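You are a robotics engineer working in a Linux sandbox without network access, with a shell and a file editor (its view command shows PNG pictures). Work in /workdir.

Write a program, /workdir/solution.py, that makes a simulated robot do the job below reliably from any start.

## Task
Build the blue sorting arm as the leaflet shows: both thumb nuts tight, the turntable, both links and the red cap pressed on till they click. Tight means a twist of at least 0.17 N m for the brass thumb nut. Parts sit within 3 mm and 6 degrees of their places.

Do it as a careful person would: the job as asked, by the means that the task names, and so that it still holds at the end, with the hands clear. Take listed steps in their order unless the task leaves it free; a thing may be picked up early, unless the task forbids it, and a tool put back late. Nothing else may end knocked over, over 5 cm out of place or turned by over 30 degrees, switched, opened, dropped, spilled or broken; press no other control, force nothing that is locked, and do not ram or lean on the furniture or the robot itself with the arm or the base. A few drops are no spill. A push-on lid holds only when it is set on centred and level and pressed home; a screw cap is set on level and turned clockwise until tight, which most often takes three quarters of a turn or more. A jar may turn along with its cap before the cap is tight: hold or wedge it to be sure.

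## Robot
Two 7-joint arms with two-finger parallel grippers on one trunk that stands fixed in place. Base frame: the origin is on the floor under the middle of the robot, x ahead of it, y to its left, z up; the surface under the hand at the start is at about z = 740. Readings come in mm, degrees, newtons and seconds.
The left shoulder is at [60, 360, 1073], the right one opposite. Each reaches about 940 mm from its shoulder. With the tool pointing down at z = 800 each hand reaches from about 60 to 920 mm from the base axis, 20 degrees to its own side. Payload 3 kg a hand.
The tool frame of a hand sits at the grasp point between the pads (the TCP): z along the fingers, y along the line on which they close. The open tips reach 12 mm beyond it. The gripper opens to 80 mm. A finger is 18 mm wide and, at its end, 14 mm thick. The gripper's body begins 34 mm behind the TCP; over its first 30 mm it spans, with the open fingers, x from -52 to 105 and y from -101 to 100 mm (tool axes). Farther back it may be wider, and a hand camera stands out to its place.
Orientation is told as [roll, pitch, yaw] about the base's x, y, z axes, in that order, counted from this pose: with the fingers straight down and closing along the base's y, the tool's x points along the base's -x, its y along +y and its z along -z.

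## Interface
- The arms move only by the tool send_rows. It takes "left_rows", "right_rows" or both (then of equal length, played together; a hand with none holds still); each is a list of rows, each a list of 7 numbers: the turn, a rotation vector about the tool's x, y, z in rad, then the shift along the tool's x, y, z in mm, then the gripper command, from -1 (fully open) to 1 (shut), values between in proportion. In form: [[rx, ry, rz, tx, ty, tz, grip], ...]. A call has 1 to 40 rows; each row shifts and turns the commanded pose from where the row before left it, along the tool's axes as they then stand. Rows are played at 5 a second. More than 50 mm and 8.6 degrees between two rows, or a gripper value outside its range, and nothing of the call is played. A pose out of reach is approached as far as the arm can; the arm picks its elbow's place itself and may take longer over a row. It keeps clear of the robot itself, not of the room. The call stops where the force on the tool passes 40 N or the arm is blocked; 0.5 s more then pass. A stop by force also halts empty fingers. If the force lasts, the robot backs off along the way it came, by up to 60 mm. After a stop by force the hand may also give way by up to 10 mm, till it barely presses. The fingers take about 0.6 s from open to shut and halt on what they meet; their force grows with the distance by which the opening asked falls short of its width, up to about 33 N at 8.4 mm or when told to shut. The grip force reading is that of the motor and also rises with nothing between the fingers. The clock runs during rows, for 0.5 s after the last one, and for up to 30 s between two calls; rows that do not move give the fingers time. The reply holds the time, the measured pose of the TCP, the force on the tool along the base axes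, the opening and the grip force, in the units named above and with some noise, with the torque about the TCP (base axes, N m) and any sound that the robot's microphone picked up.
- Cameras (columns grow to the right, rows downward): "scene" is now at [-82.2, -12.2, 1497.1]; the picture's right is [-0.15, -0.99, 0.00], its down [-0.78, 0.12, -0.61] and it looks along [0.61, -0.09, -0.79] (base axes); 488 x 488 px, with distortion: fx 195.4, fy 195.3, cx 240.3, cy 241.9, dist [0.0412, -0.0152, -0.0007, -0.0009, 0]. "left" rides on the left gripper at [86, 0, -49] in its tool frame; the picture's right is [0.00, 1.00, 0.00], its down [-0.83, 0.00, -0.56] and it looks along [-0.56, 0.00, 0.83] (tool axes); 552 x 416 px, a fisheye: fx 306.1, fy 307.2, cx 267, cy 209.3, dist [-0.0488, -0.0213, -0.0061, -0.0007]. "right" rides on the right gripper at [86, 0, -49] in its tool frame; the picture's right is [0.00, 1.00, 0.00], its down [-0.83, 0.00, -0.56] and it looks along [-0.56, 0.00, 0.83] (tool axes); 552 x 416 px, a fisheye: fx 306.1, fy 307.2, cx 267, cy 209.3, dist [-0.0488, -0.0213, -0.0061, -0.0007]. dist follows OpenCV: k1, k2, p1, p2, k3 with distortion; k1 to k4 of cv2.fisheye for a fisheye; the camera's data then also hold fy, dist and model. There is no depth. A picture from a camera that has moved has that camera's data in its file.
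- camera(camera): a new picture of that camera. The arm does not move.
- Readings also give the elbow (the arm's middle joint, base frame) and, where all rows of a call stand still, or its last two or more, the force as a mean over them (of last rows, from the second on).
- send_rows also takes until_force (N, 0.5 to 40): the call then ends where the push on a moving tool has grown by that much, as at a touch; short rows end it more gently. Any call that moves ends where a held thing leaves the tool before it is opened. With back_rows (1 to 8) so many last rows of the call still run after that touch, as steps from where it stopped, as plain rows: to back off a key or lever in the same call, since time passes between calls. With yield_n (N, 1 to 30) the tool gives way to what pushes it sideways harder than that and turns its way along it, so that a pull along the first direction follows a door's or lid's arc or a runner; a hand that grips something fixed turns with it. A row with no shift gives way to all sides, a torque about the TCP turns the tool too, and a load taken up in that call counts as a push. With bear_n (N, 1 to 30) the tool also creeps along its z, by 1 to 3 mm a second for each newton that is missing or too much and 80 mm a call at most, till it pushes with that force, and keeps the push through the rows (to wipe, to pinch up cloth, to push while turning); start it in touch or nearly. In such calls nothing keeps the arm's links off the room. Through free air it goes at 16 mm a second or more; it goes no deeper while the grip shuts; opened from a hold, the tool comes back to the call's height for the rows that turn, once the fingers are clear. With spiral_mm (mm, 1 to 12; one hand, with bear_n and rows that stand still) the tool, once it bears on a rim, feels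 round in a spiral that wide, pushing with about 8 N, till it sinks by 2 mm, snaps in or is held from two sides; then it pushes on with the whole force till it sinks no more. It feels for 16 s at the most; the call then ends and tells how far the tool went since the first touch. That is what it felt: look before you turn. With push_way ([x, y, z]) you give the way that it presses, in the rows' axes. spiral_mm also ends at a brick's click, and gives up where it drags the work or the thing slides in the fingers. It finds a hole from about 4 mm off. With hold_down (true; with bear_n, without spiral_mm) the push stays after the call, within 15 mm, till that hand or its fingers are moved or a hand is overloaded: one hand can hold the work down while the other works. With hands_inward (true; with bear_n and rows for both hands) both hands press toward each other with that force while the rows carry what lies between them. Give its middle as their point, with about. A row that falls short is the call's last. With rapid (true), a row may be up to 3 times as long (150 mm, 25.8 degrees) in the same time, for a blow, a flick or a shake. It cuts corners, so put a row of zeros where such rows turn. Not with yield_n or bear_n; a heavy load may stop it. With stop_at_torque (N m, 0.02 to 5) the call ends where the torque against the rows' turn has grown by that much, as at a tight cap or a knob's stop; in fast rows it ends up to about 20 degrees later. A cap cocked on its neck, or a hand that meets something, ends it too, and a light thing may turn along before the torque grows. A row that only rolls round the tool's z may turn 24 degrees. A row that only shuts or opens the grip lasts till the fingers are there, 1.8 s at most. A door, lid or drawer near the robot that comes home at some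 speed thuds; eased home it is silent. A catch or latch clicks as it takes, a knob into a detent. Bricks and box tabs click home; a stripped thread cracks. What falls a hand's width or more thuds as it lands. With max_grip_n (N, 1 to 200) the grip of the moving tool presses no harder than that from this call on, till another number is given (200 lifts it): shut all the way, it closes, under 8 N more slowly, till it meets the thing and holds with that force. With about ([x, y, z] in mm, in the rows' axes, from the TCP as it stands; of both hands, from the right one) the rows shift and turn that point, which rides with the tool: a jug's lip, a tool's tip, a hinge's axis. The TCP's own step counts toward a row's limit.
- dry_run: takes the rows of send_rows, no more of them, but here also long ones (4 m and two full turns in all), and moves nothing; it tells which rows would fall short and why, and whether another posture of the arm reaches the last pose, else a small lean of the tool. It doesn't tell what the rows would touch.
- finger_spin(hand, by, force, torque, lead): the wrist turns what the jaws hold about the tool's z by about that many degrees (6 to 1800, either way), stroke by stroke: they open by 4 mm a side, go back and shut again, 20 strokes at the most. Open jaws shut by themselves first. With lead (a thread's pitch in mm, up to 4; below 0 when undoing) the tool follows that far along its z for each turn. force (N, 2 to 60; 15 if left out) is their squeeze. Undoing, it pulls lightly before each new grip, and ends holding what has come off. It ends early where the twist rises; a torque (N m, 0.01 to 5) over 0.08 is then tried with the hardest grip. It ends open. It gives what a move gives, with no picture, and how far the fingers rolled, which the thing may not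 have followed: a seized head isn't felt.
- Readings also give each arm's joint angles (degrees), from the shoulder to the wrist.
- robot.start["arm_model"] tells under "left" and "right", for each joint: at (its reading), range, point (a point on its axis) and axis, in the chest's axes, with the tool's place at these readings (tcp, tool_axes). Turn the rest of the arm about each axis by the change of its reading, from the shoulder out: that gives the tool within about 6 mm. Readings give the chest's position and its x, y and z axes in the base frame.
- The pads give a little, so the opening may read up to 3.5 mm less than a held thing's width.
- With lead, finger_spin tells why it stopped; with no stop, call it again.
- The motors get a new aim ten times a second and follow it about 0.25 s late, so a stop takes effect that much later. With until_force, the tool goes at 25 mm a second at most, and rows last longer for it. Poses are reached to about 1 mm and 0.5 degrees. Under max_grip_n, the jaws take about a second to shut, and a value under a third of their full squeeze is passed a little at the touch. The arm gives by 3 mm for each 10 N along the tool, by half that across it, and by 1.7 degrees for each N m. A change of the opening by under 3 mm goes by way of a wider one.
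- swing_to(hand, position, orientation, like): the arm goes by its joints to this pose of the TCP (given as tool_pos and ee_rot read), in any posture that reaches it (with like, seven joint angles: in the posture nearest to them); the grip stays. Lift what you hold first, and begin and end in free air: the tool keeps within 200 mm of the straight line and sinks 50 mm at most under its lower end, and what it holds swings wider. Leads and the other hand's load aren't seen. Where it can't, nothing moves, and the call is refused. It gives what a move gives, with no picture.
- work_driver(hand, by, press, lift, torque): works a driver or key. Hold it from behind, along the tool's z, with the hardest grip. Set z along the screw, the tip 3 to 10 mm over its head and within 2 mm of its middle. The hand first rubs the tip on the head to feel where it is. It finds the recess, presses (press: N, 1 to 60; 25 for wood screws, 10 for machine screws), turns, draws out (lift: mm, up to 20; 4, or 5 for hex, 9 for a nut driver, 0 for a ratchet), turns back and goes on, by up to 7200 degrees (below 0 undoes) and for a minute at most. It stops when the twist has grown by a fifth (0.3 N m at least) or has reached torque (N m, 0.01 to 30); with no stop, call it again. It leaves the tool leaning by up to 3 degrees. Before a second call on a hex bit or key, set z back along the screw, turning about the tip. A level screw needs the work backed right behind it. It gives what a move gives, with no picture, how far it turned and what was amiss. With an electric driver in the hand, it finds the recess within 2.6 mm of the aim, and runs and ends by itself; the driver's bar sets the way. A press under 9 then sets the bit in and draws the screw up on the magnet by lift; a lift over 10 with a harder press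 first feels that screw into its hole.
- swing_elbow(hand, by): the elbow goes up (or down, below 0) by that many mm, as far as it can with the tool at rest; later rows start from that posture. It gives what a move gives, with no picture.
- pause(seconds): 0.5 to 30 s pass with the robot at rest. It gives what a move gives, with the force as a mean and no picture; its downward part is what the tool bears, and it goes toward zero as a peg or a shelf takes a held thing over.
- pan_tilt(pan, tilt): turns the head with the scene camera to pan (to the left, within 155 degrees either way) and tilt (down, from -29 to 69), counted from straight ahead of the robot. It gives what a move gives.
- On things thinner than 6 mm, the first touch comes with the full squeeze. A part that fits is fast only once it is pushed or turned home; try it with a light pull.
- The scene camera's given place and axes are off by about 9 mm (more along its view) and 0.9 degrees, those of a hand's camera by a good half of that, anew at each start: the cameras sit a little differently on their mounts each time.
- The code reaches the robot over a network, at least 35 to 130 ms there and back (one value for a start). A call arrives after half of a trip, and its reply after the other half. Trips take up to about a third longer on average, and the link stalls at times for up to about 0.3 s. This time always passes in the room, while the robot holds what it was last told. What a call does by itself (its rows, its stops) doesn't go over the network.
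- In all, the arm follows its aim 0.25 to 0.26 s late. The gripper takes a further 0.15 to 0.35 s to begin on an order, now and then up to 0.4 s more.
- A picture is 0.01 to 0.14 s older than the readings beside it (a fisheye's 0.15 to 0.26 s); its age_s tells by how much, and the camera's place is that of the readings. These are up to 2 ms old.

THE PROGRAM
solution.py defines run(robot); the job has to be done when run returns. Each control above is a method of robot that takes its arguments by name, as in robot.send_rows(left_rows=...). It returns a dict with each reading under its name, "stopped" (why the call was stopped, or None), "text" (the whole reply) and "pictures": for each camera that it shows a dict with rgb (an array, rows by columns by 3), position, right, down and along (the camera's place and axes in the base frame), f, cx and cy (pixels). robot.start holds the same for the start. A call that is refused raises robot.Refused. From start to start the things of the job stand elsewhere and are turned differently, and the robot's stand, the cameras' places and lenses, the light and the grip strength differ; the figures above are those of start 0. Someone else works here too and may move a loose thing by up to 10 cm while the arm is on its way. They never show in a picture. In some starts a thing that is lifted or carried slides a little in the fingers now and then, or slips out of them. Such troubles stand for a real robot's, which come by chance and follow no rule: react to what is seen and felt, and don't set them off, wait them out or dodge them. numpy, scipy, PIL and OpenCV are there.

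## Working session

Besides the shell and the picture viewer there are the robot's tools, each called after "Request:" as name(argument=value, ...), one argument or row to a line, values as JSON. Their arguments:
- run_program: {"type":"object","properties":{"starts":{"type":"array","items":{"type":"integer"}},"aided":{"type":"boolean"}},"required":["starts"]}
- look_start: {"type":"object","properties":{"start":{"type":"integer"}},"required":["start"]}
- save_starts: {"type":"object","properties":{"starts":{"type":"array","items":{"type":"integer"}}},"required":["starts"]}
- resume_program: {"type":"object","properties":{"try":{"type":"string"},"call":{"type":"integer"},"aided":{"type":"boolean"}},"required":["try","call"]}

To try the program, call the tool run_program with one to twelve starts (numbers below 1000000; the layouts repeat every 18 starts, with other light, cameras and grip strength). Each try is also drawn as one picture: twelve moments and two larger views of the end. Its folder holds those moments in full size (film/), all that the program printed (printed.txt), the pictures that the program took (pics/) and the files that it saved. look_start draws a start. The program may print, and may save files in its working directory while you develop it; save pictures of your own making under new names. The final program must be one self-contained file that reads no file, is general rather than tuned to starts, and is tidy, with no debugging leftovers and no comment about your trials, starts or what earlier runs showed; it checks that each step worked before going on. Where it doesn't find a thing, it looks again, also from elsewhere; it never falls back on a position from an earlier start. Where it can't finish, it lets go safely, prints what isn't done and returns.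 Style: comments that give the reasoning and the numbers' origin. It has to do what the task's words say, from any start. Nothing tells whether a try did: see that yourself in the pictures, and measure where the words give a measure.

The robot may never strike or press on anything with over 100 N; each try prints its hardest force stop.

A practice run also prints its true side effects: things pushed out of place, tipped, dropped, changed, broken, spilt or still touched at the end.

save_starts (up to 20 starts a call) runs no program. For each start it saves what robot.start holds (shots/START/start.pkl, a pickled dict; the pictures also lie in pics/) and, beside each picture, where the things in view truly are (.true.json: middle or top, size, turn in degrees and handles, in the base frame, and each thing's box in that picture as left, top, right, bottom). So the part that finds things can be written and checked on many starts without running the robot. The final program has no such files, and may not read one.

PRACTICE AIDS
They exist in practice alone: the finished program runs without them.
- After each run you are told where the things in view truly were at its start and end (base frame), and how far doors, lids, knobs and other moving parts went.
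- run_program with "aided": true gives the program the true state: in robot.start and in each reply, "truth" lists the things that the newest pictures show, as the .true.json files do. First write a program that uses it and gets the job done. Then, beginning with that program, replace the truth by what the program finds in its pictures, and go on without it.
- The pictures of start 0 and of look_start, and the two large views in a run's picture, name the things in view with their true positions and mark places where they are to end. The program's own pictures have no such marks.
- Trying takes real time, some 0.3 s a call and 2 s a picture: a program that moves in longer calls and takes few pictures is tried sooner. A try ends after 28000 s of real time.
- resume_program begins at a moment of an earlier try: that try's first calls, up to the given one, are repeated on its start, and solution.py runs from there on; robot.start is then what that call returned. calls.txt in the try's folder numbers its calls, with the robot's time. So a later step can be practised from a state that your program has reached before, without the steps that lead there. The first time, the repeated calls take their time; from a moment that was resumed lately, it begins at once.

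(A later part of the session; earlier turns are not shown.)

```bash
cd /workdir && cat src/30_arm.py src/40_room.py
```

```text
# --------------------------------------------------------------------------------------------
# The arms
# --------------------------------------------------------------------------------------------

POINTING_DOWN = frame(np.diag([-1.0, 1.0, -1.0]))   # the tool at roll, pitch and yaw zero
WIDEST = 80.0


class Chain:
    """The joints of one arm, to foresee what it can reach and where its links will be."""

    def __init__(self, model, chest):
        self.zero = np.radians(model['at'])
        low, high = np.radians(model['range']).T
        self.middle, self.span = (low + high) / 2, (high - low) / 2
        self.axes = unit(np.array(model['axis']) @ chest[:3, :3].T)
        self.points = apply(chest, model['point'])
        self.tool = chest @ frame(np.array(model['tool_axes']).T, model['tcp'])
        self.cross = np.cross(np.eye(3), self.axes[:, None])
        self.shoulder = self.points[0]
        self.wrist = apply(inv(self.tool), self.points[6])

    def place(self, joints):
        """Axes and points of the joints, and the tool's pose, for many sets of joint angles."""
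        a = (joints - self.zero)[..., None, None]
        turns = np.eye(3) + np.sin(a) * self.cross + (1 - np.cos(a)) * (self.cross @ self.cross)
        axes, points = np.zeros((2, len(joints), 7, 3))
        moved = np.tile(SAME, (len(joints), 1, 1))
        for j in range(7):
            axes[:, j] = moved[:, :3, :3] @ self.axes[j]
            points[:, j] = moved[:, :3, :3] @ self.points[j] + moved[:, :3, 3]
            moved[:, :3, :3] = moved[:, :3, :3] @ turns[:, j]
            moved[:, :3, 3] = points[:, j] - moved[:, :3, :3] @ self.points[j]
        return axes, points, moved @ self.tool

    def solve(self, poses, joints=None):
        """Joint angles for the poses, and how many degrees they keep from the limits (-1: no reach).

        Damped least squares; the spare joint keeps the upper arm untwisted and the joints off their limits.
        """
        fresh = joints is None
        if fresh:
            joints = self.upright(poses)
        for _ in range(22 if fresh else 10):
            axes, points, tool = self.place(joints)
            turn = Rotation.from_matrix(poses[:, :3, :3] @ tool[:, :3, :3].transpose(0, 2, 1)).as_rotvec()
            miss = np.c_[(poses[:, :3, 3] - tool[:, :3, 3]) / 300, turn]
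            rates = np.concatenate([np.cross(axes, tool[:, None, :3, 3] - points) / 300, axes], 2)
            wish = -0.25 * np.clip((joints - self.middle) / self.span, -1.05, 1.05) ** 9 * (np.arange(7) < 6)
            wish[:, 2] -= 0.1 * joints[:, 2]
            left = miss - (wish[:, None] @ rates)[:, 0]
            gram = rates.transpose(0, 2, 1) @ rates + 2e-4 * np.eye(6)
            step = wish + (rates @ np.linalg.solve(gram, left[..., None]))[..., 0]
            joints = joints + step * np.minimum(1, 0.4 / (abs(step).max(1, keepdims=True) + 1e-9))
        if fresh:
            joints = self.middle + (joints - self.middle + math.pi) % (2 * math.pi) - math.pi
        room = np.degrees(self.span - abs(joints - self.middle))
        # The elbow is straight some 21 degrees before its limit; near there the arm loses its reach.
        room[:, 3] = np.minimum(room[:, 3], np.degrees(joints[:, 3] - self.middle[3] + self.span[3]) - 30)
        return joints, np.where(norm(miss) < 0.01, room.min(1), -1)

    def upright(self, poses):
        """First guesses: the posture of the start, swung toward the wrist and rolled like the tool."""
        joints = np.tile(self.zero, (len(poses), 1))
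        wrists = poses[:, :3, :3] @ self.wrist + poses[:, :3, 3]
        swing = np.radians(bearing(wrists - self.shoulder) - bearing(self.tool[:3, 3] - self.shoulder))
        turn = poses[:, :3, :3] @ self.tool[:3, :3].T
        roll = np.arctan2(turn[:, 1, 0] - turn[:, 0, 1], turn[:, 0, 0] + turn[:, 1, 1])
        joints[:, 0] += swing * np.sign(self.axes[0, 2])
        joints[:, 6] += (roll - swing) * np.sign(self.axes[6, 2])
        return joints

    def balls(self, joints):
        """Centres of balls of radius LINK_RADIUS that cover the links from the gripper to the shoulder."""
        _, points, tool = self.place(joints)
        flange = tool[:, :3, 3] - 125 * tool[:, :3, 2]
        stations = [flange, points[:, 6], points[:, 4], points[:, 3], points[:, 0]]
        return np.concatenate([np.linspace(a, b, n, endpoint=False, axis=1)
                               for a, b, n in zip(stations, stations[1:], (2, 2, 6, 4))], 1)


LINK_RADIUS = 62.0


@functools.lru_cache(maxsize=256)
def hand_boxes(inner, outer, sweep=0):
    """The gripper as boxes (middles, half sizes) in tool axes; y stands for both sides.

    The fingers cover all openings from inner to outer; sweep draws the hand out backward, to
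    cover its way in.  Sizes are from the task, the fingers' bend from a picture.
    """
    a, b = inner / 2, outer / 2
    limits = np.array([[(-9, 9), (a, b + 14), (-11, 12)],
                       [(-9.5, 9.5), (a + 2, b + 22), (-22, -11)],
                       [(-10, 10), (a + 12, b + 27), (-34, -22)],
                       [(-32, 32), (-101, 101), (-100, -34)],
                       [(-52, 0), (-20, 20), (-92, -48)],
                       [(0, 105), (-17, 17), (-100, -34)]], float)
    limits[:, 2, 0] -= sweep
    return limits.mean(2), np.diff(limits)[..., 0] / 2


def hand_corners(boxes):
    corners = boxes[0][:, None] + boxes[1][:, None] * np.array(list(itertools.product(BOTH, repeat=3)))
    return np.vstack([corners.reshape(-1, 3), corners[:3].reshape(-1, 3) * (1, -1, 1)])


def hand_gap(tools, boxes, points):
    """For each tool pose, how far the nearest of the points stays outside the hand."""
    gaps = np.full(len(tools), 99.0)
    if len(points):
        points = points.T.astype(np.float32)
        for i in range(0, len(tools), 32):
            back = tools[i:i + 32, :3, :3].transpose(0, 2, 1).astype(np.float32)
            local = back @ points - back @ tools[i:i + 32, :3, 3:].astype(np.float32)
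            x, y, z = local[:, 0], abs(local[:, 1]), local[:, 2]
            for middle, half in zip(boxes[0].tolist(), boxes[1].tolist()):
                out = np.maximum(np.maximum(abs(x - middle[0]) - half[0], abs(y - middle[1]) - half[1]),
                                 abs(z - middle[2]) - half[2])
                gaps[i:i + 32] = np.minimum(gaps[i:i + 32], out.min(1))
    return gaps


class Arm:
    """One arm with its latest readings, its camera, and the part it holds."""

    def __init__(self, robot, side):
        start = robot.start
        self.robot, self.side = robot, side
        self.chain = Chain(start['arm_model'][side], frame(np.array(start['chest axes']).T, start['chest position']))
        self.part = None     # the part in the fingers
        self.hold = None     # its pose in tool axes
        self.held_width = 0.0
        self.shunned = []    # tool poses at which an attempt has failed
        self.clicked = False
        self.read(start)
        self.aim = self.pose
        self.asked = self.opening
        self.camera = Camera(start['pictures'][side], self.pose)

    def read(self, reply):
        def value(name):
            return np.array(reply[f'{self.side}_{name}'], float)

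        self.pose = frame(Rotation.from_euler('xyz', value('ee_rot'), degrees=True).as_matrix(),
                          value('tool_pos')) @ POINTING_DOWN
        self.joints = np.radians(value('joint angles'))
        self.force = value('mean force' if f'{self.side}_mean force' in reply else 'force')
        self.torque, self.opening = value('ft_torque'), float(value('opening'))
        self.stopped = reply.get('stopped') or ''
        self.clicked |= any(word in str(reply.get('heard')) for word in ('snap', 'click'))

    def rows(self, poses, start):
        grip = float(np.clip(1 - 2 * self.asked / WIDEST, -1, 1))
        steps = [untwist(inv(a) @ b).tolist() for a, b in zip([start, *poses], poses)]
        return [[*step[3:], *step[:3], grip] for step in steps]

    def near(self, pose, distance, turn):
        return all(np.less(apart(self.pose, pose), (distance, turn)))

    def play(self, poses, **options):
        self.read(self.robot.send_rows(**{self.side + '_rows': self.rows(poses, self.aim)}, **options))
        self.aim = poses[-1]

    def send(self, poses=(), still=2, **options):
        """Go through the poses, then stand still for some rows, since the arm follows late."""
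        poses = [*poses] + [poses[-1] if len(poses) else self.aim] * still
        for i in range(0, len(poses), 40):
            self.play(poses[i:i + 40], **options)
            if self.stopped:
                break
        for _ in range(2):
            if not (self.stopped or options or self.near(self.aim, 2.5, 1.5)):
                self.play([self.aim] * 2)
        # The joints stick and slip by about a millimetre round the commanded pose.  Taking
        # half of the miss into the aim removes a steady offset without chasing that scatter.
        if self.stopped or 'bear_n' in options or not self.near(self.aim, 5, 3):
            self.aim = self.pose
        else:
            self.aim = self.aim @ twist(untwist(inv(self.aim) @ self.pose) / 2)
        if self.part and self.stopped and not options:
            stopped = self.stopped
            self.play([self.aim] * 3)   # time for the fingers to shut, should they be empty
            self.stopped = stopped
        if self.part and self.opening < self.held_width - 3:
            self.part.lose(apply(self.pose @ self.hold, self.part.shape.middle))
            self.part = None
            raise Trouble('it slipped out of the fingers')

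    def reaches(self, poses, start=None):
        """Ask the robot whether it can go through the poses."""
        poses = poses[:-1][::math.ceil(len(poses) / 36)] + poses[-1:]
        reply = self.robot.dry_run(**{self.side + '_rows': self.rows(poses, self.aim if start is None else start)})
        return 'every row is in reach' in reply['text']

    def glide(self, pose, step=8.0, **options):
        """A straight move.  The usual 8 mm a row is slow enough for the force stop to keep a bump light."""
        self.send(between(self.aim, pose, step), **options)

    def settle(self, pose, within=0.6, tries=4):
        """Repeat a short move till the scatter of the joints happens to be small."""
        for _ in range(tries):
            if self.near(pose, within, 0.6):
                break
            self.aim = self.pose @ twist(untwist(inv(self.pose) @ self.aim) * 0.4)
            self.glide(pose)

    def bear(self, way, force, **options):
        """Creep along a direction till the tool pushes with that force."""
        self.send(still=4, bear_n=force, push_way=(way @ self.aim[:3, :3]).tolist(), **options)

    def open(self, width):
        self.asked = min(width, WIDEST)
        self.send(still=1)
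# --------------------------------------------------------------------------------------------
# What is known of the room, and ways through it
# --------------------------------------------------------------------------------------------

class Room:
    def __init__(self, arms):
        self.arms = arms
        self.base, self.board, self.racks, self.leaflet = (Thing(s) for s in (BASE, BOARD, RACKS, LEAFLET))
        self.parts = leaflet_steps()

    def other(self, arm):
        return self.arms[arm is self.arms[0]]

    def things(self, but=None):
        """All that stands at a known place."""
        held = [arm.part for arm in self.arms]
        return [t for t in (self.base, self.board, self.racks, self.leaflet, *self.parts)
                if t.pose is not None and t is not but and t not in held]

    def cloud(self, near, reach, but=None):
        """Surface points of the things, as far as they are within reach of any of the near points."""
        points = np.vstack([np.zeros((0, 3))] + [apply(t.pose, t.shape.cloud) for t in self.things(but)])
        return points[np.isfinite(cKDTree(near).query(points, distance_upper_bound=reach)[0])]

    def lost(self):
        return [part for part in self.parts if part.pose is None and not part.missing]

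    def built(self):
        return [self.base] + [part for part in self.parts if part.fitted]

    def goal(self, part, back=0):
        """Where a part belongs, or so many mm before that on its way in.

        Its mates tell where; a round one can't tell how it is turned, and then the base does.
        """
        place = shift(-back * part.way) @ part.place
        poses = np.array([mate.pose @ inv(mate.place) @ place for mate in part.mates] or [self.base.pose @ place])
        turns = [p[:3, :3] for p, mate in zip(poses, part.mates) if not mate.kind.round]
        axes = Rotation.from_matrix(turns).mean().as_matrix() if turns else (self.base.pose @ place)[:3, :3]
        return frame(axes, poses[:, :3, 3].mean(0))

    def slab_gap(self, points, wary=True):
        """How far points stay from the table, the board, the base's plate and the leaflet.

        While a part's place is not known, all below the top of the tallest part counts as solid.
        """
        gap = points[..., 2] - TABLE - (85 if wary and self.lost() else 0)
        for thing in (self.board, self.base, self.leaflet):
            if thing.pose is not None:
                slab = thing.shape.bodies[0].corners
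                local = apply(inv(thing.pose), points) - slab.mean(0)
                gap = np.minimum(gap, (abs(local) - np.ptp(slab, axis=0) / 2).max(-1))
        return gap

    def floor(self, point):
        """Height of the table, board or base's plate under a point."""
        heights = TABLE + np.arange(20, -1, -0.5)
        column = np.c_[np.tile(point[:2], (len(heights), 1)), heights]
        return heights[np.argmax(self.slab_gap(column, False) <= 0.25)]

    def corner_gap(self, tools, corners):
        return self.slab_gap(moved(tools, corners)).min(-1)

    def link_gap(self, arm, joints, alone=False):
        """How far the links behind the gripper stay from the things and, unless alone, from the other arm."""
        balls = arm.chain.balls(joints)
        gap = self.slab_gap(balls) - LINK_RADIUS
        low = balls[..., 2] < TABLE + 260   # nothing but the leaflet is higher than 180
        if low.any():
            points = self.cloud(balls[low], 120)
            if len(points):
                gap[low] = np.minimum(gap[low], cKDTree(points).query(balls[low])[0] - LINK_RADIUS)
        if alone:
            return gap.min(1)
        other = self.other(arm)
        mine, theirs = (np.concatenate([a.chain.balls(q), self.hand_balls(a, q)], 1)
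                        for a, q in ((arm, joints), (other, other.joints[None])))
        return np.minimum(gap.min(1), norm(mine[:, :, None] - theirs[0]).min((1, 2)) - 2 * LINK_RADIUS - 15)

    @staticmethod
    def hand_balls(arm, joints):
        return moved(arm.chain.place(joints)[2], np.array([(0, 55, -65), (0, -55, -65), (55, 0, -65), (0, 0, -35)]))

    def gaps(self, arm, tools, joints, opening, load=None):
        """Clearance of the whole arm, and of its load (part, pose in tool axes), at each tool pose."""
        boxes = hand_boxes(0, round(opening))
        points = self.cloud(tools[:, :3, 3] - 30 * tools[:, :3, 2], 175, load and load[0])
        gap = np.minimum.reduce([hand_gap(tools, boxes, points), self.corner_gap(tools, hand_corners(boxes)),
                                 self.link_gap(arm, joints)])
        if load:
            local = apply(load[1], thin(load[0].shape.cloud, 5.0))
            gap = np.minimum(gap, self.corner_gap(tools, local))
            if len(points):
                gap = np.minimum(gap, cKDTree(points).query(moved(tools, local), distance_upper_bound=60)[0].min(1))
        return gap

    def routes(self, arm, start, end, opening, load=None):
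        """Clear ways between two tool poses, as row poses: straight, then over ever higher arches."""
        ends, room = arm.chain.solve(np.array([start, end]))
        if room[1] <= 0:
            return
        top = max(start[2, 3], end[2, 3])
        for height in [None] + [top + lift for lift in (0, 30, 70, 120, 190) if top + lift < 1160 or not lift]:
            a, b = (p if height is None else shift(0, 0, height - p[2, 3]) @ p for p in (start, end))
            # Turning as the joints would, rather than the short way, keeps the wrist within its range.
            count = 2 + int(max(norm(b[:3, 3] - a[:3, 3]) / 11, np.degrees(abs(ends[1] - ends[0])).sum() / 5))
            guesses = np.linspace(*ends, count)
            across = arm.chain.place(guesses)[2]
            across[:, :3, 3] = np.linspace(a[:3, 3], b[:3, 3], count)
            up, down = between(start, a, 11), between(b, end, 11)
            tools = np.array([start, *up, *across[1:], *down])
            guesses = np.vstack([[ends[0]] * (len(up) + 1), guesses[1:], [ends[1]] * len(down)])
            joints, spare = arm.chain.solve(tools, guesses)
            if spare[len(up) + 3:].min(initial=1) <= 0:
                continue
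            gap = self.gaps(arm, tools, joints, opening, load)
            # 16 mm of room on the way; near its ends only as much as they have themselves.
            gone = np.cumsum(np.r_[0, norm(np.diff(tools[:, :3, 3], axis=0))])
            wanted = np.minimum(np.minimum(gap[0] - 1 + 0.1 * gone, gap[-1] - 1 + 0.1 * (gone[-1] - gone)), 16)
            if (gap >= wanted).all():
                yield self.paced(tools, gap)

    @staticmethod
    def paced(tools, gap):
        """Thin a dense way out to rows: long ones in the open, short ones near things."""
        kept = [0]
        for i in range(1, len(tools) - 1):
            distance, turn = apart(tools[kept[-1]], tools[i + 1])
            if distance > np.clip(gap[kept[-1]:i + 3].min(), 12, 46) or turn > 8.2:
                kept.append(i)
        return [tools[i] for i in kept[1:]] + [tools[-1]]

    def travel(self, arm, pose):
        """Take the hand to a pose by a clear way; False where there is none."""
        load = arm.part and (arm.part, arm.hold)
        for way in itertools.islice(self.routes(arm, arm.aim, pose, max(arm.opening, arm.asked), load), 2):
            if arm.reaches(way):
                way = [p for a, b in zip([arm.aim, *way], way) for p in between(a, b, 48, 8.4)]
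                arm.send(way)
                if arm.stopped or not arm.near(pose, 20, 6):
                    raise Trouble(f'the {arm.side} hand was stopped on its way ({arm.stopped or "out of reach"})')
                return True
        return False
```

```bash
cd /workdir && cat src/50_camera.py src/55_find.py
```

```text
# --------------------------------------------------------------------------------------------
# The hand cameras
# --------------------------------------------------------------------------------------------

# Range of hues and least saturation.  The board is a blue of under 0.3, the racks an orange of under 0.55.
HUES = {'blue': (214, 255, 0.33), 'brass': (37, 65, 0.42), 'orange': (16, 39, 0.6), 'red': (-20, 14, 0.42)}


class Camera:
    """A fisheye on a gripper.  Its given place is some mm off, so the mount gets calibrated."""

    def __init__(self, picture, tool):
        axes = Rotation.from_matrix(np.array([picture[k] for k in ('right', 'down', 'along')]).T).as_matrix()
        self.given = self.mount = inv(tool) @ frame(axes, picture['position'])
        self.focal = np.array([picture['f'], picture['fy']])
        self.centre = np.array([picture['cx'], picture['cy']])
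        self.lens = np.r_[np.array(picture['dist'])[::-1], 1]
        self.size = np.array(picture['rgb'].shape[1::-1])
        self.field = 0.97 * self.focal[0]   # the picture is black beyond one focal length from its centre

    def project(self, local):
        off = np.hypot(local[..., 0], local[..., 1]) + 1e-9
        theta = np.arctan2(off, local[..., 2])
        scale = np.where(theta < 1.3, theta * np.polyval(self.lens, theta ** 2), 3.0) / off
        return self.centre + self.focal * scale[..., None] * local[..., :2]

    def rays(self, pixels):
        flat = (pixels - self.centre) / self.focal
        theta = bent = norm(flat)
        for _ in range(8):
            theta = np.minimum(bent / np.polyval(self.lens, theta ** 2), 1.3)
        return np.concatenate([unit(flat) * np.sin(theta)[..., None], np.cos(theta)[..., None]], -1)

    def covers(self, pixels, margin=4):
        return (((pixels > margin) & (pixels < self.size - 1 - margin)).all(-1)
                & (norm(pixels - self.centre) < self.field - margin))


@functools.lru_cache(maxsize=64)
def hand_shape(opening, own):
    """The gripper as something that blocks the view; its own camera sees only fingers and palm."""
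    middles, halves = (part[:4 if own else 6] for part in hand_boxes(opening, opening))
    middles, halves = np.vstack([middles, middles[:3] * (1, -1, 1)]), np.vstack([halves, halves[:3]])
    return Shape([box(*zip(middle - half, middle + half)) for middle, half in zip(middles, halves)])


def hidden(points, eye, things):
    """Which points the things hide from the eye."""
    hid = np.zeros(len(points), bool)
    sights = unit(points - eye)
    for thing in things:
        middle = thing.middle - eye
        passing = ~hid & (middle @ middle - np.maximum(sights @ middle, 0) ** 2 < thing.shape.radius ** 2)
        if passing.any() and thing.shape is not BOARD:
            back = inv(thing.pose)
            hid[passing] = thing.shape.hides(apply(back, points[passing]), apply(back, eye))
    return hid


class View:
    """A picture, with the camera and the tool pose that took it and the hands that may be in it."""

    def __init__(self, rgb, camera, tool, hands):
        self.camera, self.tool, self.hands = camera, tool, hands
        # Exposure differs from picture to picture: bring the brighter parts of the table to one level.
        image = cv2.GaussianBlur(rgb.astype(np.float32), (0, 0), 0.6)
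        self.image = image * np.float32(160 / np.percentile(image[:290:3, 60:-60:3].mean(2), 75))

    @property
    def pose(self):
        return self.tool @ self.camera.mount

    @property
    def eye(self):
        return self.pose[:3, 3]

    def project(self, points):
        return self.camera.project(apply(inv(self.pose), points))

    def rays(self, pixels):
        return self.camera.rays(pixels) @ self.pose[:3, :3].T

    def at_height(self, pixels, z):
        rays = self.rays(pixels)
        return self.eye + rays * ((z - self.eye[2]) / np.minimum(rays[..., 2:], -0.05))

    def sees(self, points, things=()):
        return self.camera.covers(self.project(points)) & ~hidden(points, self.eye, [*self.hands, *things])

    def trace(self, thing, others):
        """The thing's visible edges: points, their pixels, the normals there, and their lengths in pixels."""
        lines = thing.shape.lines(apply(inv(thing.pose), self.eye))
        points = apply(thing.pose, lines[:, :3])
        seen = self.sees(points, [thing, *others])
        points = points[seen]
        pixels = self.project(points)
        along = self.project(points + lines[seen, 3:] @ thing.pose[:3, :3].T * 0.1) - pixels
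        return points, pixels, unit(along[:, ::-1] * (-1, 1)), norm(along) * 10 * thing.shape.step

    def match(self, pixels, normals, reach, contrast):
        """How far along each normal the picture has its likeliest edge, and how clear that is (0 to 1)."""
        steps = np.arange(-reach - 1, reach + 1.01, 0.5)
        along = normals[:, None, ::-1] * (-1, 1)
        across = pixels[:, None] + normals[:, None] * steps[:, None]
        profile = sum(cv2.remap(self.image, (across + along * side).astype(np.float32), None, cv2.INTER_CUBIC)
                      for side in (-1.2, 0, 1.2)) / 3
        slope = norm(profile[:, 2:] - profile[:, :-2])
        before, here, after, steps = slope[:, :-2], slope[:, 1:-1], slope[:, 2:], steps[2:-2]
        peaks = (here >= after) & (here > before) & (here > 2)
        best = np.argmax(peaks * np.sqrt(here) * np.exp(-0.5 * (steps / (0.6 * reach)) ** 2), 1)
        a, b, c, found = (v[np.arange(len(best)), best] for v in (before, here, after, peaks))
        return (steps[best] + 0.25 * found * (a - c) / np.minimum(a - 2 * b + c, -1e-6),
                found * np.clip((b - 2) / (contrast - 2), 0, 1))

    def tensor(self):
        """Products of the picture's slopes (xx, xy, yy), summed over the colours."""
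        dx, dy = (cv2.Sobel(self.image, -1, *order) / 8 for order in ((1, 0), (0, 1)))
        return np.dstack([(dx * dx).sum(2), (dx * dy).sum(2), (dy * dy).sum(2)])

    def edge_maps(self):
        """How clear an edge each pixel has, for each of eight directions of its normal."""
        xx, xy, yy = cv2.split(self.tensor)
        clear = np.clip((np.sqrt(xx + yy) - 3) / 8, 0, 1)
        twice = np.arctan2(2 * xy, xx - yy)
        return [clear * np.clip(2 * np.cos(twice - k * math.pi / 4) - 0.8, 0, 1) for k in range(8)]

    @functools.lru_cache(maxsize=32)
    def tint(self, colour):
        """Which pixels have a part's colour.  Steel mirrors its surroundings, so it is told by its corners."""
        hue, saturation, value = cv2.split(cv2.cvtColor(self.image, cv2.COLOR_RGB2HSV))
        if colour in HUES:
            first, last, least = HUES[colour]
            return ((hue - first) % 360 < last - first) & (saturation > least) & (value > 20)
        if colour == 'steel':
            xx, xy, yy = cv2.split(cv2.GaussianBlur(self.tensor, (0, 0), 3))
            return ((xx + yy) / 2 - np.hypot((xx - yy) / 2, xy) > 12) & (saturation < 0.4)
        # Black and white are judged against what is round them, since the arms cast deep shadows.
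        patch = np.ones((round(70 * self.camera.focal[0] / max(self.eye[2] - TABLE, 120)),) * 2)
        if colour == 'black':
            ground = cv2.morphologyEx(cv2.medianBlur(value, 5), cv2.MORPH_CLOSE, patch)
            return (value < 0.68 * ground) & (value < 125) & (ground > 100) & (saturation < 0.45)
        red = cv2.medianBlur(np.ascontiguousarray(self.image[..., 0]), 5)
        return (red > 1.1 * cv2.morphologyEx(red, cv2.MORPH_OPEN, patch)) & (saturation < 0.2)

    def covered(self, things):
        """The pixels that show these things, with a small margin.  Parts may lie on the base's plate."""
        mask = np.zeros(self.image.shape[:2], np.uint8)
        for thing in [*things, *self.hands]:
            for body in thing.shape.bodies[thing.shape in (BASE, BOARD):]:
                pixels = self.project(apply(thing.pose, body.outline))
                pixels = pixels[norm(pixels - self.camera.centre) < 1.3 * self.camera.field]
                if len(pixels) > 2:
                    cv2.fillConvexPoly(mask, cv2.convexHull(pixels.round().astype(np.int32)), 1)
        return cv2.dilate(mask, np.ones((5, 5))) > 0


def agreement(thing, views, others, slack=1.0):
    """The share of the thing's visible edges that the pictures show, and their length in pixels."""
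    shown = length = 1e-6
    for view in views:
        _, pixels, normals, lengths = view.trace(thing, others)
        if len(pixels):
            miss, clear = view.match(pixels, normals, 3, thing.shape.contrast)
            shown += lengths @ (clear * np.exp(-0.5 * (miss / slack) ** 2))
            length += lengths.sum()
    return shown / length, length


def fit(things, views, others, spread, reaches=(6, 4, 3, 2, 2), axes=SAME, offset=(0, 0, 0), cameras=()):
    """Move the things, as one body, till their edges lie on those in the pictures.

    spread: how far they may be from their present pose (three shifts, three turns, in the given axes).
    reaches: how many pixels to search in each round, beginning at the given offset.
    The mounts of the given cameras are fitted too.
    """
    for thing in things:
        thing.pose = shift(offset) @ thing.pose
    home = frame(axes[:3, :3], things[0].middle)
    # The task gives the error of a hand camera's mount as about 5 mm and 0.5 degrees.
    spread = np.r_[spread, [4, 4, 4, 0.6, 0.6, 0.6] * len(cameras)].reshape(-1, 6)
    stiffness = (spread * np.repeat([1, math.pi / 180], 3)).ravel() ** -2.0
    moved = np.concatenate([offset @ axes[:3, :3], np.zeros(3), *[untwist(inv(c.given) @ c.mount) for c in cameras]])
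    for reach in reaches:
        rates, misses, weights = [np.zeros((0, len(moved)))], [[]], [[]]
        for view, thing in itertools.product(views, things):
            points, pixels, normals, lengths = view.trace(thing, [t for t in things + others if t is not thing])
            if not len(points):
                continue
            miss, clear = view.match(pixels, normals, reach, thing.shape.contrast)
            slope = ((view.project(points[:, None] + 0.1 * np.eye(3)) - pixels[:, None]) @ normals[..., None])[..., 0] * 10
            rate = np.zeros((len(points), len(moved)))
            for i, (pose, sign) in enumerate([(home, 1)] + [(view.pose, -(c is view.camera)) for c in cameras]):
                pull = sign * slope @ pose[:3, :3]
                rate[:, 6 * i:6 * i + 6] = np.c_[pull, np.cross(apply(inv(pose), points), pull)]
            rates.append(rate)
            misses.append(miss)
            weights.append(clear * np.minimum(lengths, 8) / 8)   # neighbouring pixels err alike
        rates, misses, weights = (np.concatenate(v) for v in (rates, misses, weights))
        step = np.zeros(len(moved))
        for width in (0.6, 0.4, 0.3, 0.25, 0.25):
            trust = weights / (1 + ((rates @ step - misses) / (width * reach)) ** 2) ** 2 / (0.3 * reach) ** 2
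            step = np.linalg.solve(rates.T * trust @ rates + np.diag(stiffness),
                                   rates.T @ (trust * misses) - stiffness * moved)
        moved += step
        motion = home @ twist(step[:6]) @ inv(home)
        home = frame(home[:3, :3], apply(motion, home[:3, 3]))
        for thing in things:
            thing.pose = motion @ thing.pose
        for camera, change in zip(cameras, step[6:].reshape(-1, 6)):
            camera.mount = camera.mount @ twist(change)


def merit(share, length):
    """Shown edges count for a pose and missing ones against it, so that of two poses with one
    outline the one wins that also explains the holes and steps."""
    return (share - 0.45) * length


def refine(thing, views, others, spread, axes=SAME, hop=3.5):
    """Fit a thing from its present pose and from a few beside it, since a fit can catch on the
    wrong one of two parallel edges.  Returns the share of its edges that the pictures show."""
    start, best = thing.pose, None
    hops = [k * hop * axes[:3, i] for i in range(3) if spread[i] > hop / 2 for k in BOTH]
    for offset in [np.zeros(3)] + hops:
        thing.pose = start
        fit([thing], views, others, spread, axes=axes, offset=offset)
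        found = agreement(thing, views, others)
        if best is None or merit(*found) > merit(*best[0]) + 0.02 * found[1]:
            best = found, thing.pose
    thing.pose = best[1]
    return best[0][0]
# --------------------------------------------------------------------------------------------
# Finding a part whose place is not known
# --------------------------------------------------------------------------------------------

FREE = (12, 12, 12, 15, 15, 15)   # spread for the fit of a part that may lie anyhow


def plan_view(layer, views, known, middle, reach, height):
    """A level grid of 4 mm cells round a point, and for each cell the mean of what layer(view) shows there."""
    steps = np.arange(-reach, reach, 4.0)
    grid = np.dstack([*np.meshgrid(middle[0] + steps, middle[1] + steps), np.full((len(steps),) * 2, height)])
    hits, looks = np.zeros((2, *grid.shape[:2]), np.float32)
    for view in views:
        pixels = view.project(grid).astype(np.float32)
        free = ~view.covered(known)
        weight = view.camera.covers(pixels) * (300 / norm(grid - view.eye)) ** 2
        hits += weight * cv2.remap(np.float32(free * layer(view)), pixels, None, cv2.INTER_LINEAR)
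        looks += weight * (cv2.remap(np.float32(free), pixels, None, cv2.INTER_LINEAR) + 0.3)
    return grid, hits / (looks + 0.02)


def peaks(heat, spacing, count, least):
    """Cells (row, column) with the highest values, down to a fifth of the best."""
    least = max(least, 0.2 * heat.max())
    for _ in range(count):
        row, column = np.unravel_index(np.argmax(heat), heat.shape)
        if heat[row, column] >= least:
            yield row, column
            cv2.circle(heat, (int(column), int(row)), round(spacing), 0, -1)


def patches(kind, views, known, board, middle, reach, floor):
    """The places within reach of a point where the views show the part's colour, the strongest first."""
    grid, shares = plan_view(lambda view: view.tint(kind.colour), views, known, middle, reach, floor + 9)
    # The table ends some 40 mm before the board, and the dark floor beyond must not outweigh a black part.
    local = apply(inv(board), grid) - BOARD.middle
    shares[(abs(local[..., 0] - 20) > 240) | (abs(local[..., 1]) > 520)] *= 0.25
    size = min(kind.shape.radius, 45) / 4
    return [grid[cell] for cell in peaks(cv2.GaussianBlur(shares, (0, 0), 0.4 * size), size, 7, 0.04)]


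def seek_base(views):
    """The base's pose, or None.  All round its plate the picture steps down in red, to the bluish board."""
    grid, red = plan_view(lambda view: view.image[..., 0], views, [], (600, 0), 560, TABLE + MAT + 8)
    level = cv2.GaussianBlur(np.log(red + 10), (0, 0), 1)
    slopes = np.dstack(np.gradient(level)[::-1]) * (cv2.erode(red, np.ones((7, 7))) > 30)[..., None]
    plate = BASE.bodies[0].corners
    length, width = np.ptp(plate, axis=0)[:2]
    yaws = range(0, 180, 4)
    scores = np.zeros((len(yaws), *red.shape), np.float32)
    for (i, yaw), side in itertools.product(enumerate(yaws), range(4)):
        out, along = spin(Z, yaw + 90 * side)[:2, :2].T
        depth, span = (width, length) if side % 2 else (length, width)
        steps = np.pad(np.clip(-slopes @ out / 0.025, -1, 1), 40)
        for column, row in np.round((out * depth / 2 + along * span * np.linspace(-0.45, 0.45, 10)[:, None]) / 4).astype(int):
            scores[i] += steps[40 + row:, 40 + column:][:len(red), :len(red)] / 40
    found = [(0.65, None)]
    for row, column in peaks(scores.max(0), 8, 4, 0.3):
        for over in (0, 180):
            turn = spin(Z, yaws[scores[:, row, column].argmax()] + over)
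            base = Thing(BASE, shift(*grid[row, column, :2], TABLE + MAT) @ turn @ shift(-plate.mean(0) * (1, 1, 0)))
            fit([base], views, [], (20, 20, 10, 1, 1, 10), (14, 10, 8, 6, 4, 3, 2, 2))
            found.append((agreement(base, views, [], 1.5)[0], base.pose))
    pose = max(found, key=lambda f: f[0])[1]
    return None if pose is None else shift(*pose[:2, 3], TABLE + MAT) @ spin(Z, bearing(pose[:3, 0]))


def seek_leaflet(views, board):
    """The leaflet's pose: its foot is the first long edge behind the board.  Unseen, it is taken to be right there."""
    feet = np.array([[board @ shift(x, 0, -MAT) @ spin(Z, yaw) for yaw in np.arange(-15, 15.1, 0.75)]
                     for x in np.arange(BOARD.high[0] + 16, 300, 2)])
    points = moved(feet, np.linspace(-150, 150, 40)[:, None] * Y)
    hits, looks = np.zeros((2, *feet.shape[:2]))
    for view in views:
        pixels = view.project(points.reshape(len(points), -1, 3)).astype(np.float32)
        seen = view.camera.covers(pixels) * cv2.remap(np.float32(~view.covered([])), pixels, None, cv2.INTER_NEAREST)
        clear = seen * cv2.remap(np.max(view.edge_maps(), 0), pixels, None, cv2.INTER_LINEAR)
        hits, looks = (total + v.reshape(points.shape[:3]).sum(2) for total, v in ((hits, clear), (looks, seen)))
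    scores = hits / (looks + 10)
    row = np.argmax(scores.max(1) > max(0.75 * scores.max(), 0.3))
    foot = feet[row, scores[row].argmax() if row else 20]
    trials = [Thing(LEAFLET, foot @ shift(0, y, 0) @ LEAFLET_LEAN) for y in range(-60, 61, 3)]
    return shift(-2 * foot[:3, 0]) @ max(trials, key=lambda trial: agreement(trial, views, [], 2.0)[0]).pose


def guesses(kind, view, known, place, floor, count=6):
    """Poses near a place that suit one picture best: all the part's lies, slid over maps of its edges."""
    shape = kind.shape
    poses, leans = kind.lies
    poses = poses.copy()
    heights = floor + moved(poses, kind.centre[None])[:, 0, 2]
    poses[:, :3, 3] += np.c_[np.tile(place[:2], (len(poses), 1)), np.full(len(poses), floor)]
    ways, lines, counts = shape.aspects
    toward = (view.eye - moved(poses, shape.middle[None])) @ poses[:, :3, :3]
    aspect = np.argmax(toward[:, 0] @ ways.T, 1)
    pixels = view.project(moved(poses, lines[aspect, :, :3]))
    along = view.project(moved(poses, lines[aspect, :, :3] + 0.1 * lines[aspect, :, 3:])) - pixels
    layers = np.round(np.arctan2(along[..., 0], -along[..., 1]) * 8 / math.pi).astype(int) % 8
    pixels = np.concatenate([pixels, view.project(moved(poses, kind.marrow))], 1)
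    layers = np.c_[layers, np.full((len(poses), len(kind.marrow)), 8)]

    # Yaws are 10 degrees apart, so an edge may be off by a twelfth of the radius: the maps are spread by that.
    stride = max(2, round(shape.radius / 12 * view.camera.focal[0] / norm(place - view.eye)))
    maps = [cv2.blur(cv2.dilate(m, np.ones((stride + 1 | 1,) * 2)), (stride | 1,) * 2) for m in view.edge_maps()]
    maps = np.array(maps + [view.tint(kind.colour) | (kind.colour == 'steel')], np.float32)
    maps[:, view.covered(known) | ~view.camera.covers(np.dstack(np.mgrid[:maps.shape[1], :maps.shape[2]][::-1]))] = 0.3
    slides = stride * np.array(list(itertools.product(range(-7, 8), repeat=2)))
    maps = np.pad(maps, ((0, 0), *[(14 * stride,) * 2] * 2), constant_values=0.3)
    pixels = np.clip(pixels.round().astype(int), -7 * stride, view.camera.size - 1 + 7 * stride) + 14 * stride
    index = (layers * maps.shape[1] + pixels[..., 1]) * maps.shape[2] + pixels[..., 0]
    weights = np.r_[np.full(64, 1 / 64), np.full(len(kind.marrow), 0.5 / len(kind.marrow))]
    scores = np.array([maps.ravel()[index + row * maps.shape[2] + column] @ weights for column, row in slides])
    merit = (scores.max(0) - 0.75) * (counts[aspect] / counts.mean()) ** 0.5 - leans / 1000

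    found = []
    for i in np.argsort(-merit)[:300]:
        centre = apply(poses[i], kind.centre)
        pose = shift(view.at_height(view.project(centre) + slides[scores[:, i].argmax()], heights[i]) - centre) @ poses[i]
        if all(np.greater(apart(kind.nearest(pose, other), other, kind.centre), (8, 22)).any() for other in found):
            found.append(pose)
            if len(found) == count:
                break
    return found


def colour_share(kind, pose, views, known):
    """The share of a part's visible pixels that have its colour."""
    points, hits, count = apply(pose, kind.marrow), 0, 1e-6
    for view in views:
        columns, rows = view.project(points[view.sees(points, known)]).round().astype(int).T
        hits, count = hits + view.tint(kind.colour)[rows, columns].sum(), count + len(rows)
    return hits / count


def plausible(kind, pose, views, known):
    coloured = kind.colour == 'steel' or colour_share(kind, pose, views, known) > 0.4
    return coloured and Thing(kind.shape, pose).bottom > TABLE - 4


def nearest_views(views, place, count):
    return sorted((v for v in views if v.sees(place[None])[0]), key=lambda v: norm(v.eye - place))[:count]


def search(kind, views, known, place, floor):
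    """The pose near a place that suits the views best, as (merit, share of shown edges, pose)."""
    views = nearest_views(views, place, 3)
    found = []
    for view in views[:2]:
        reach = np.clip(kind.shape.radius / 5 * view.camera.focal[0] / norm(view.eye - place), 4, 12)
        for pose in guesses(kind, view, known, place, floor):
            trial = Thing(kind.shape, pose)
            fit([trial], views, known, FREE, np.geomspace(reach, 2, 7).round())
            found.append((merit(*agreement(trial, views, known)), trial))
    best = (-math.inf, 0, None)
    for _, trial in sorted(found, key=lambda f: -f[0])[:3]:
        refine(trial, views, known, FREE, trial.pose)
        share, length = agreement(trial, views, known)
        if merit(share, length) > best[0] and plausible(kind, trial.pose, views, known):
            best = merit(share, length), share, trial.pose
    return best
```

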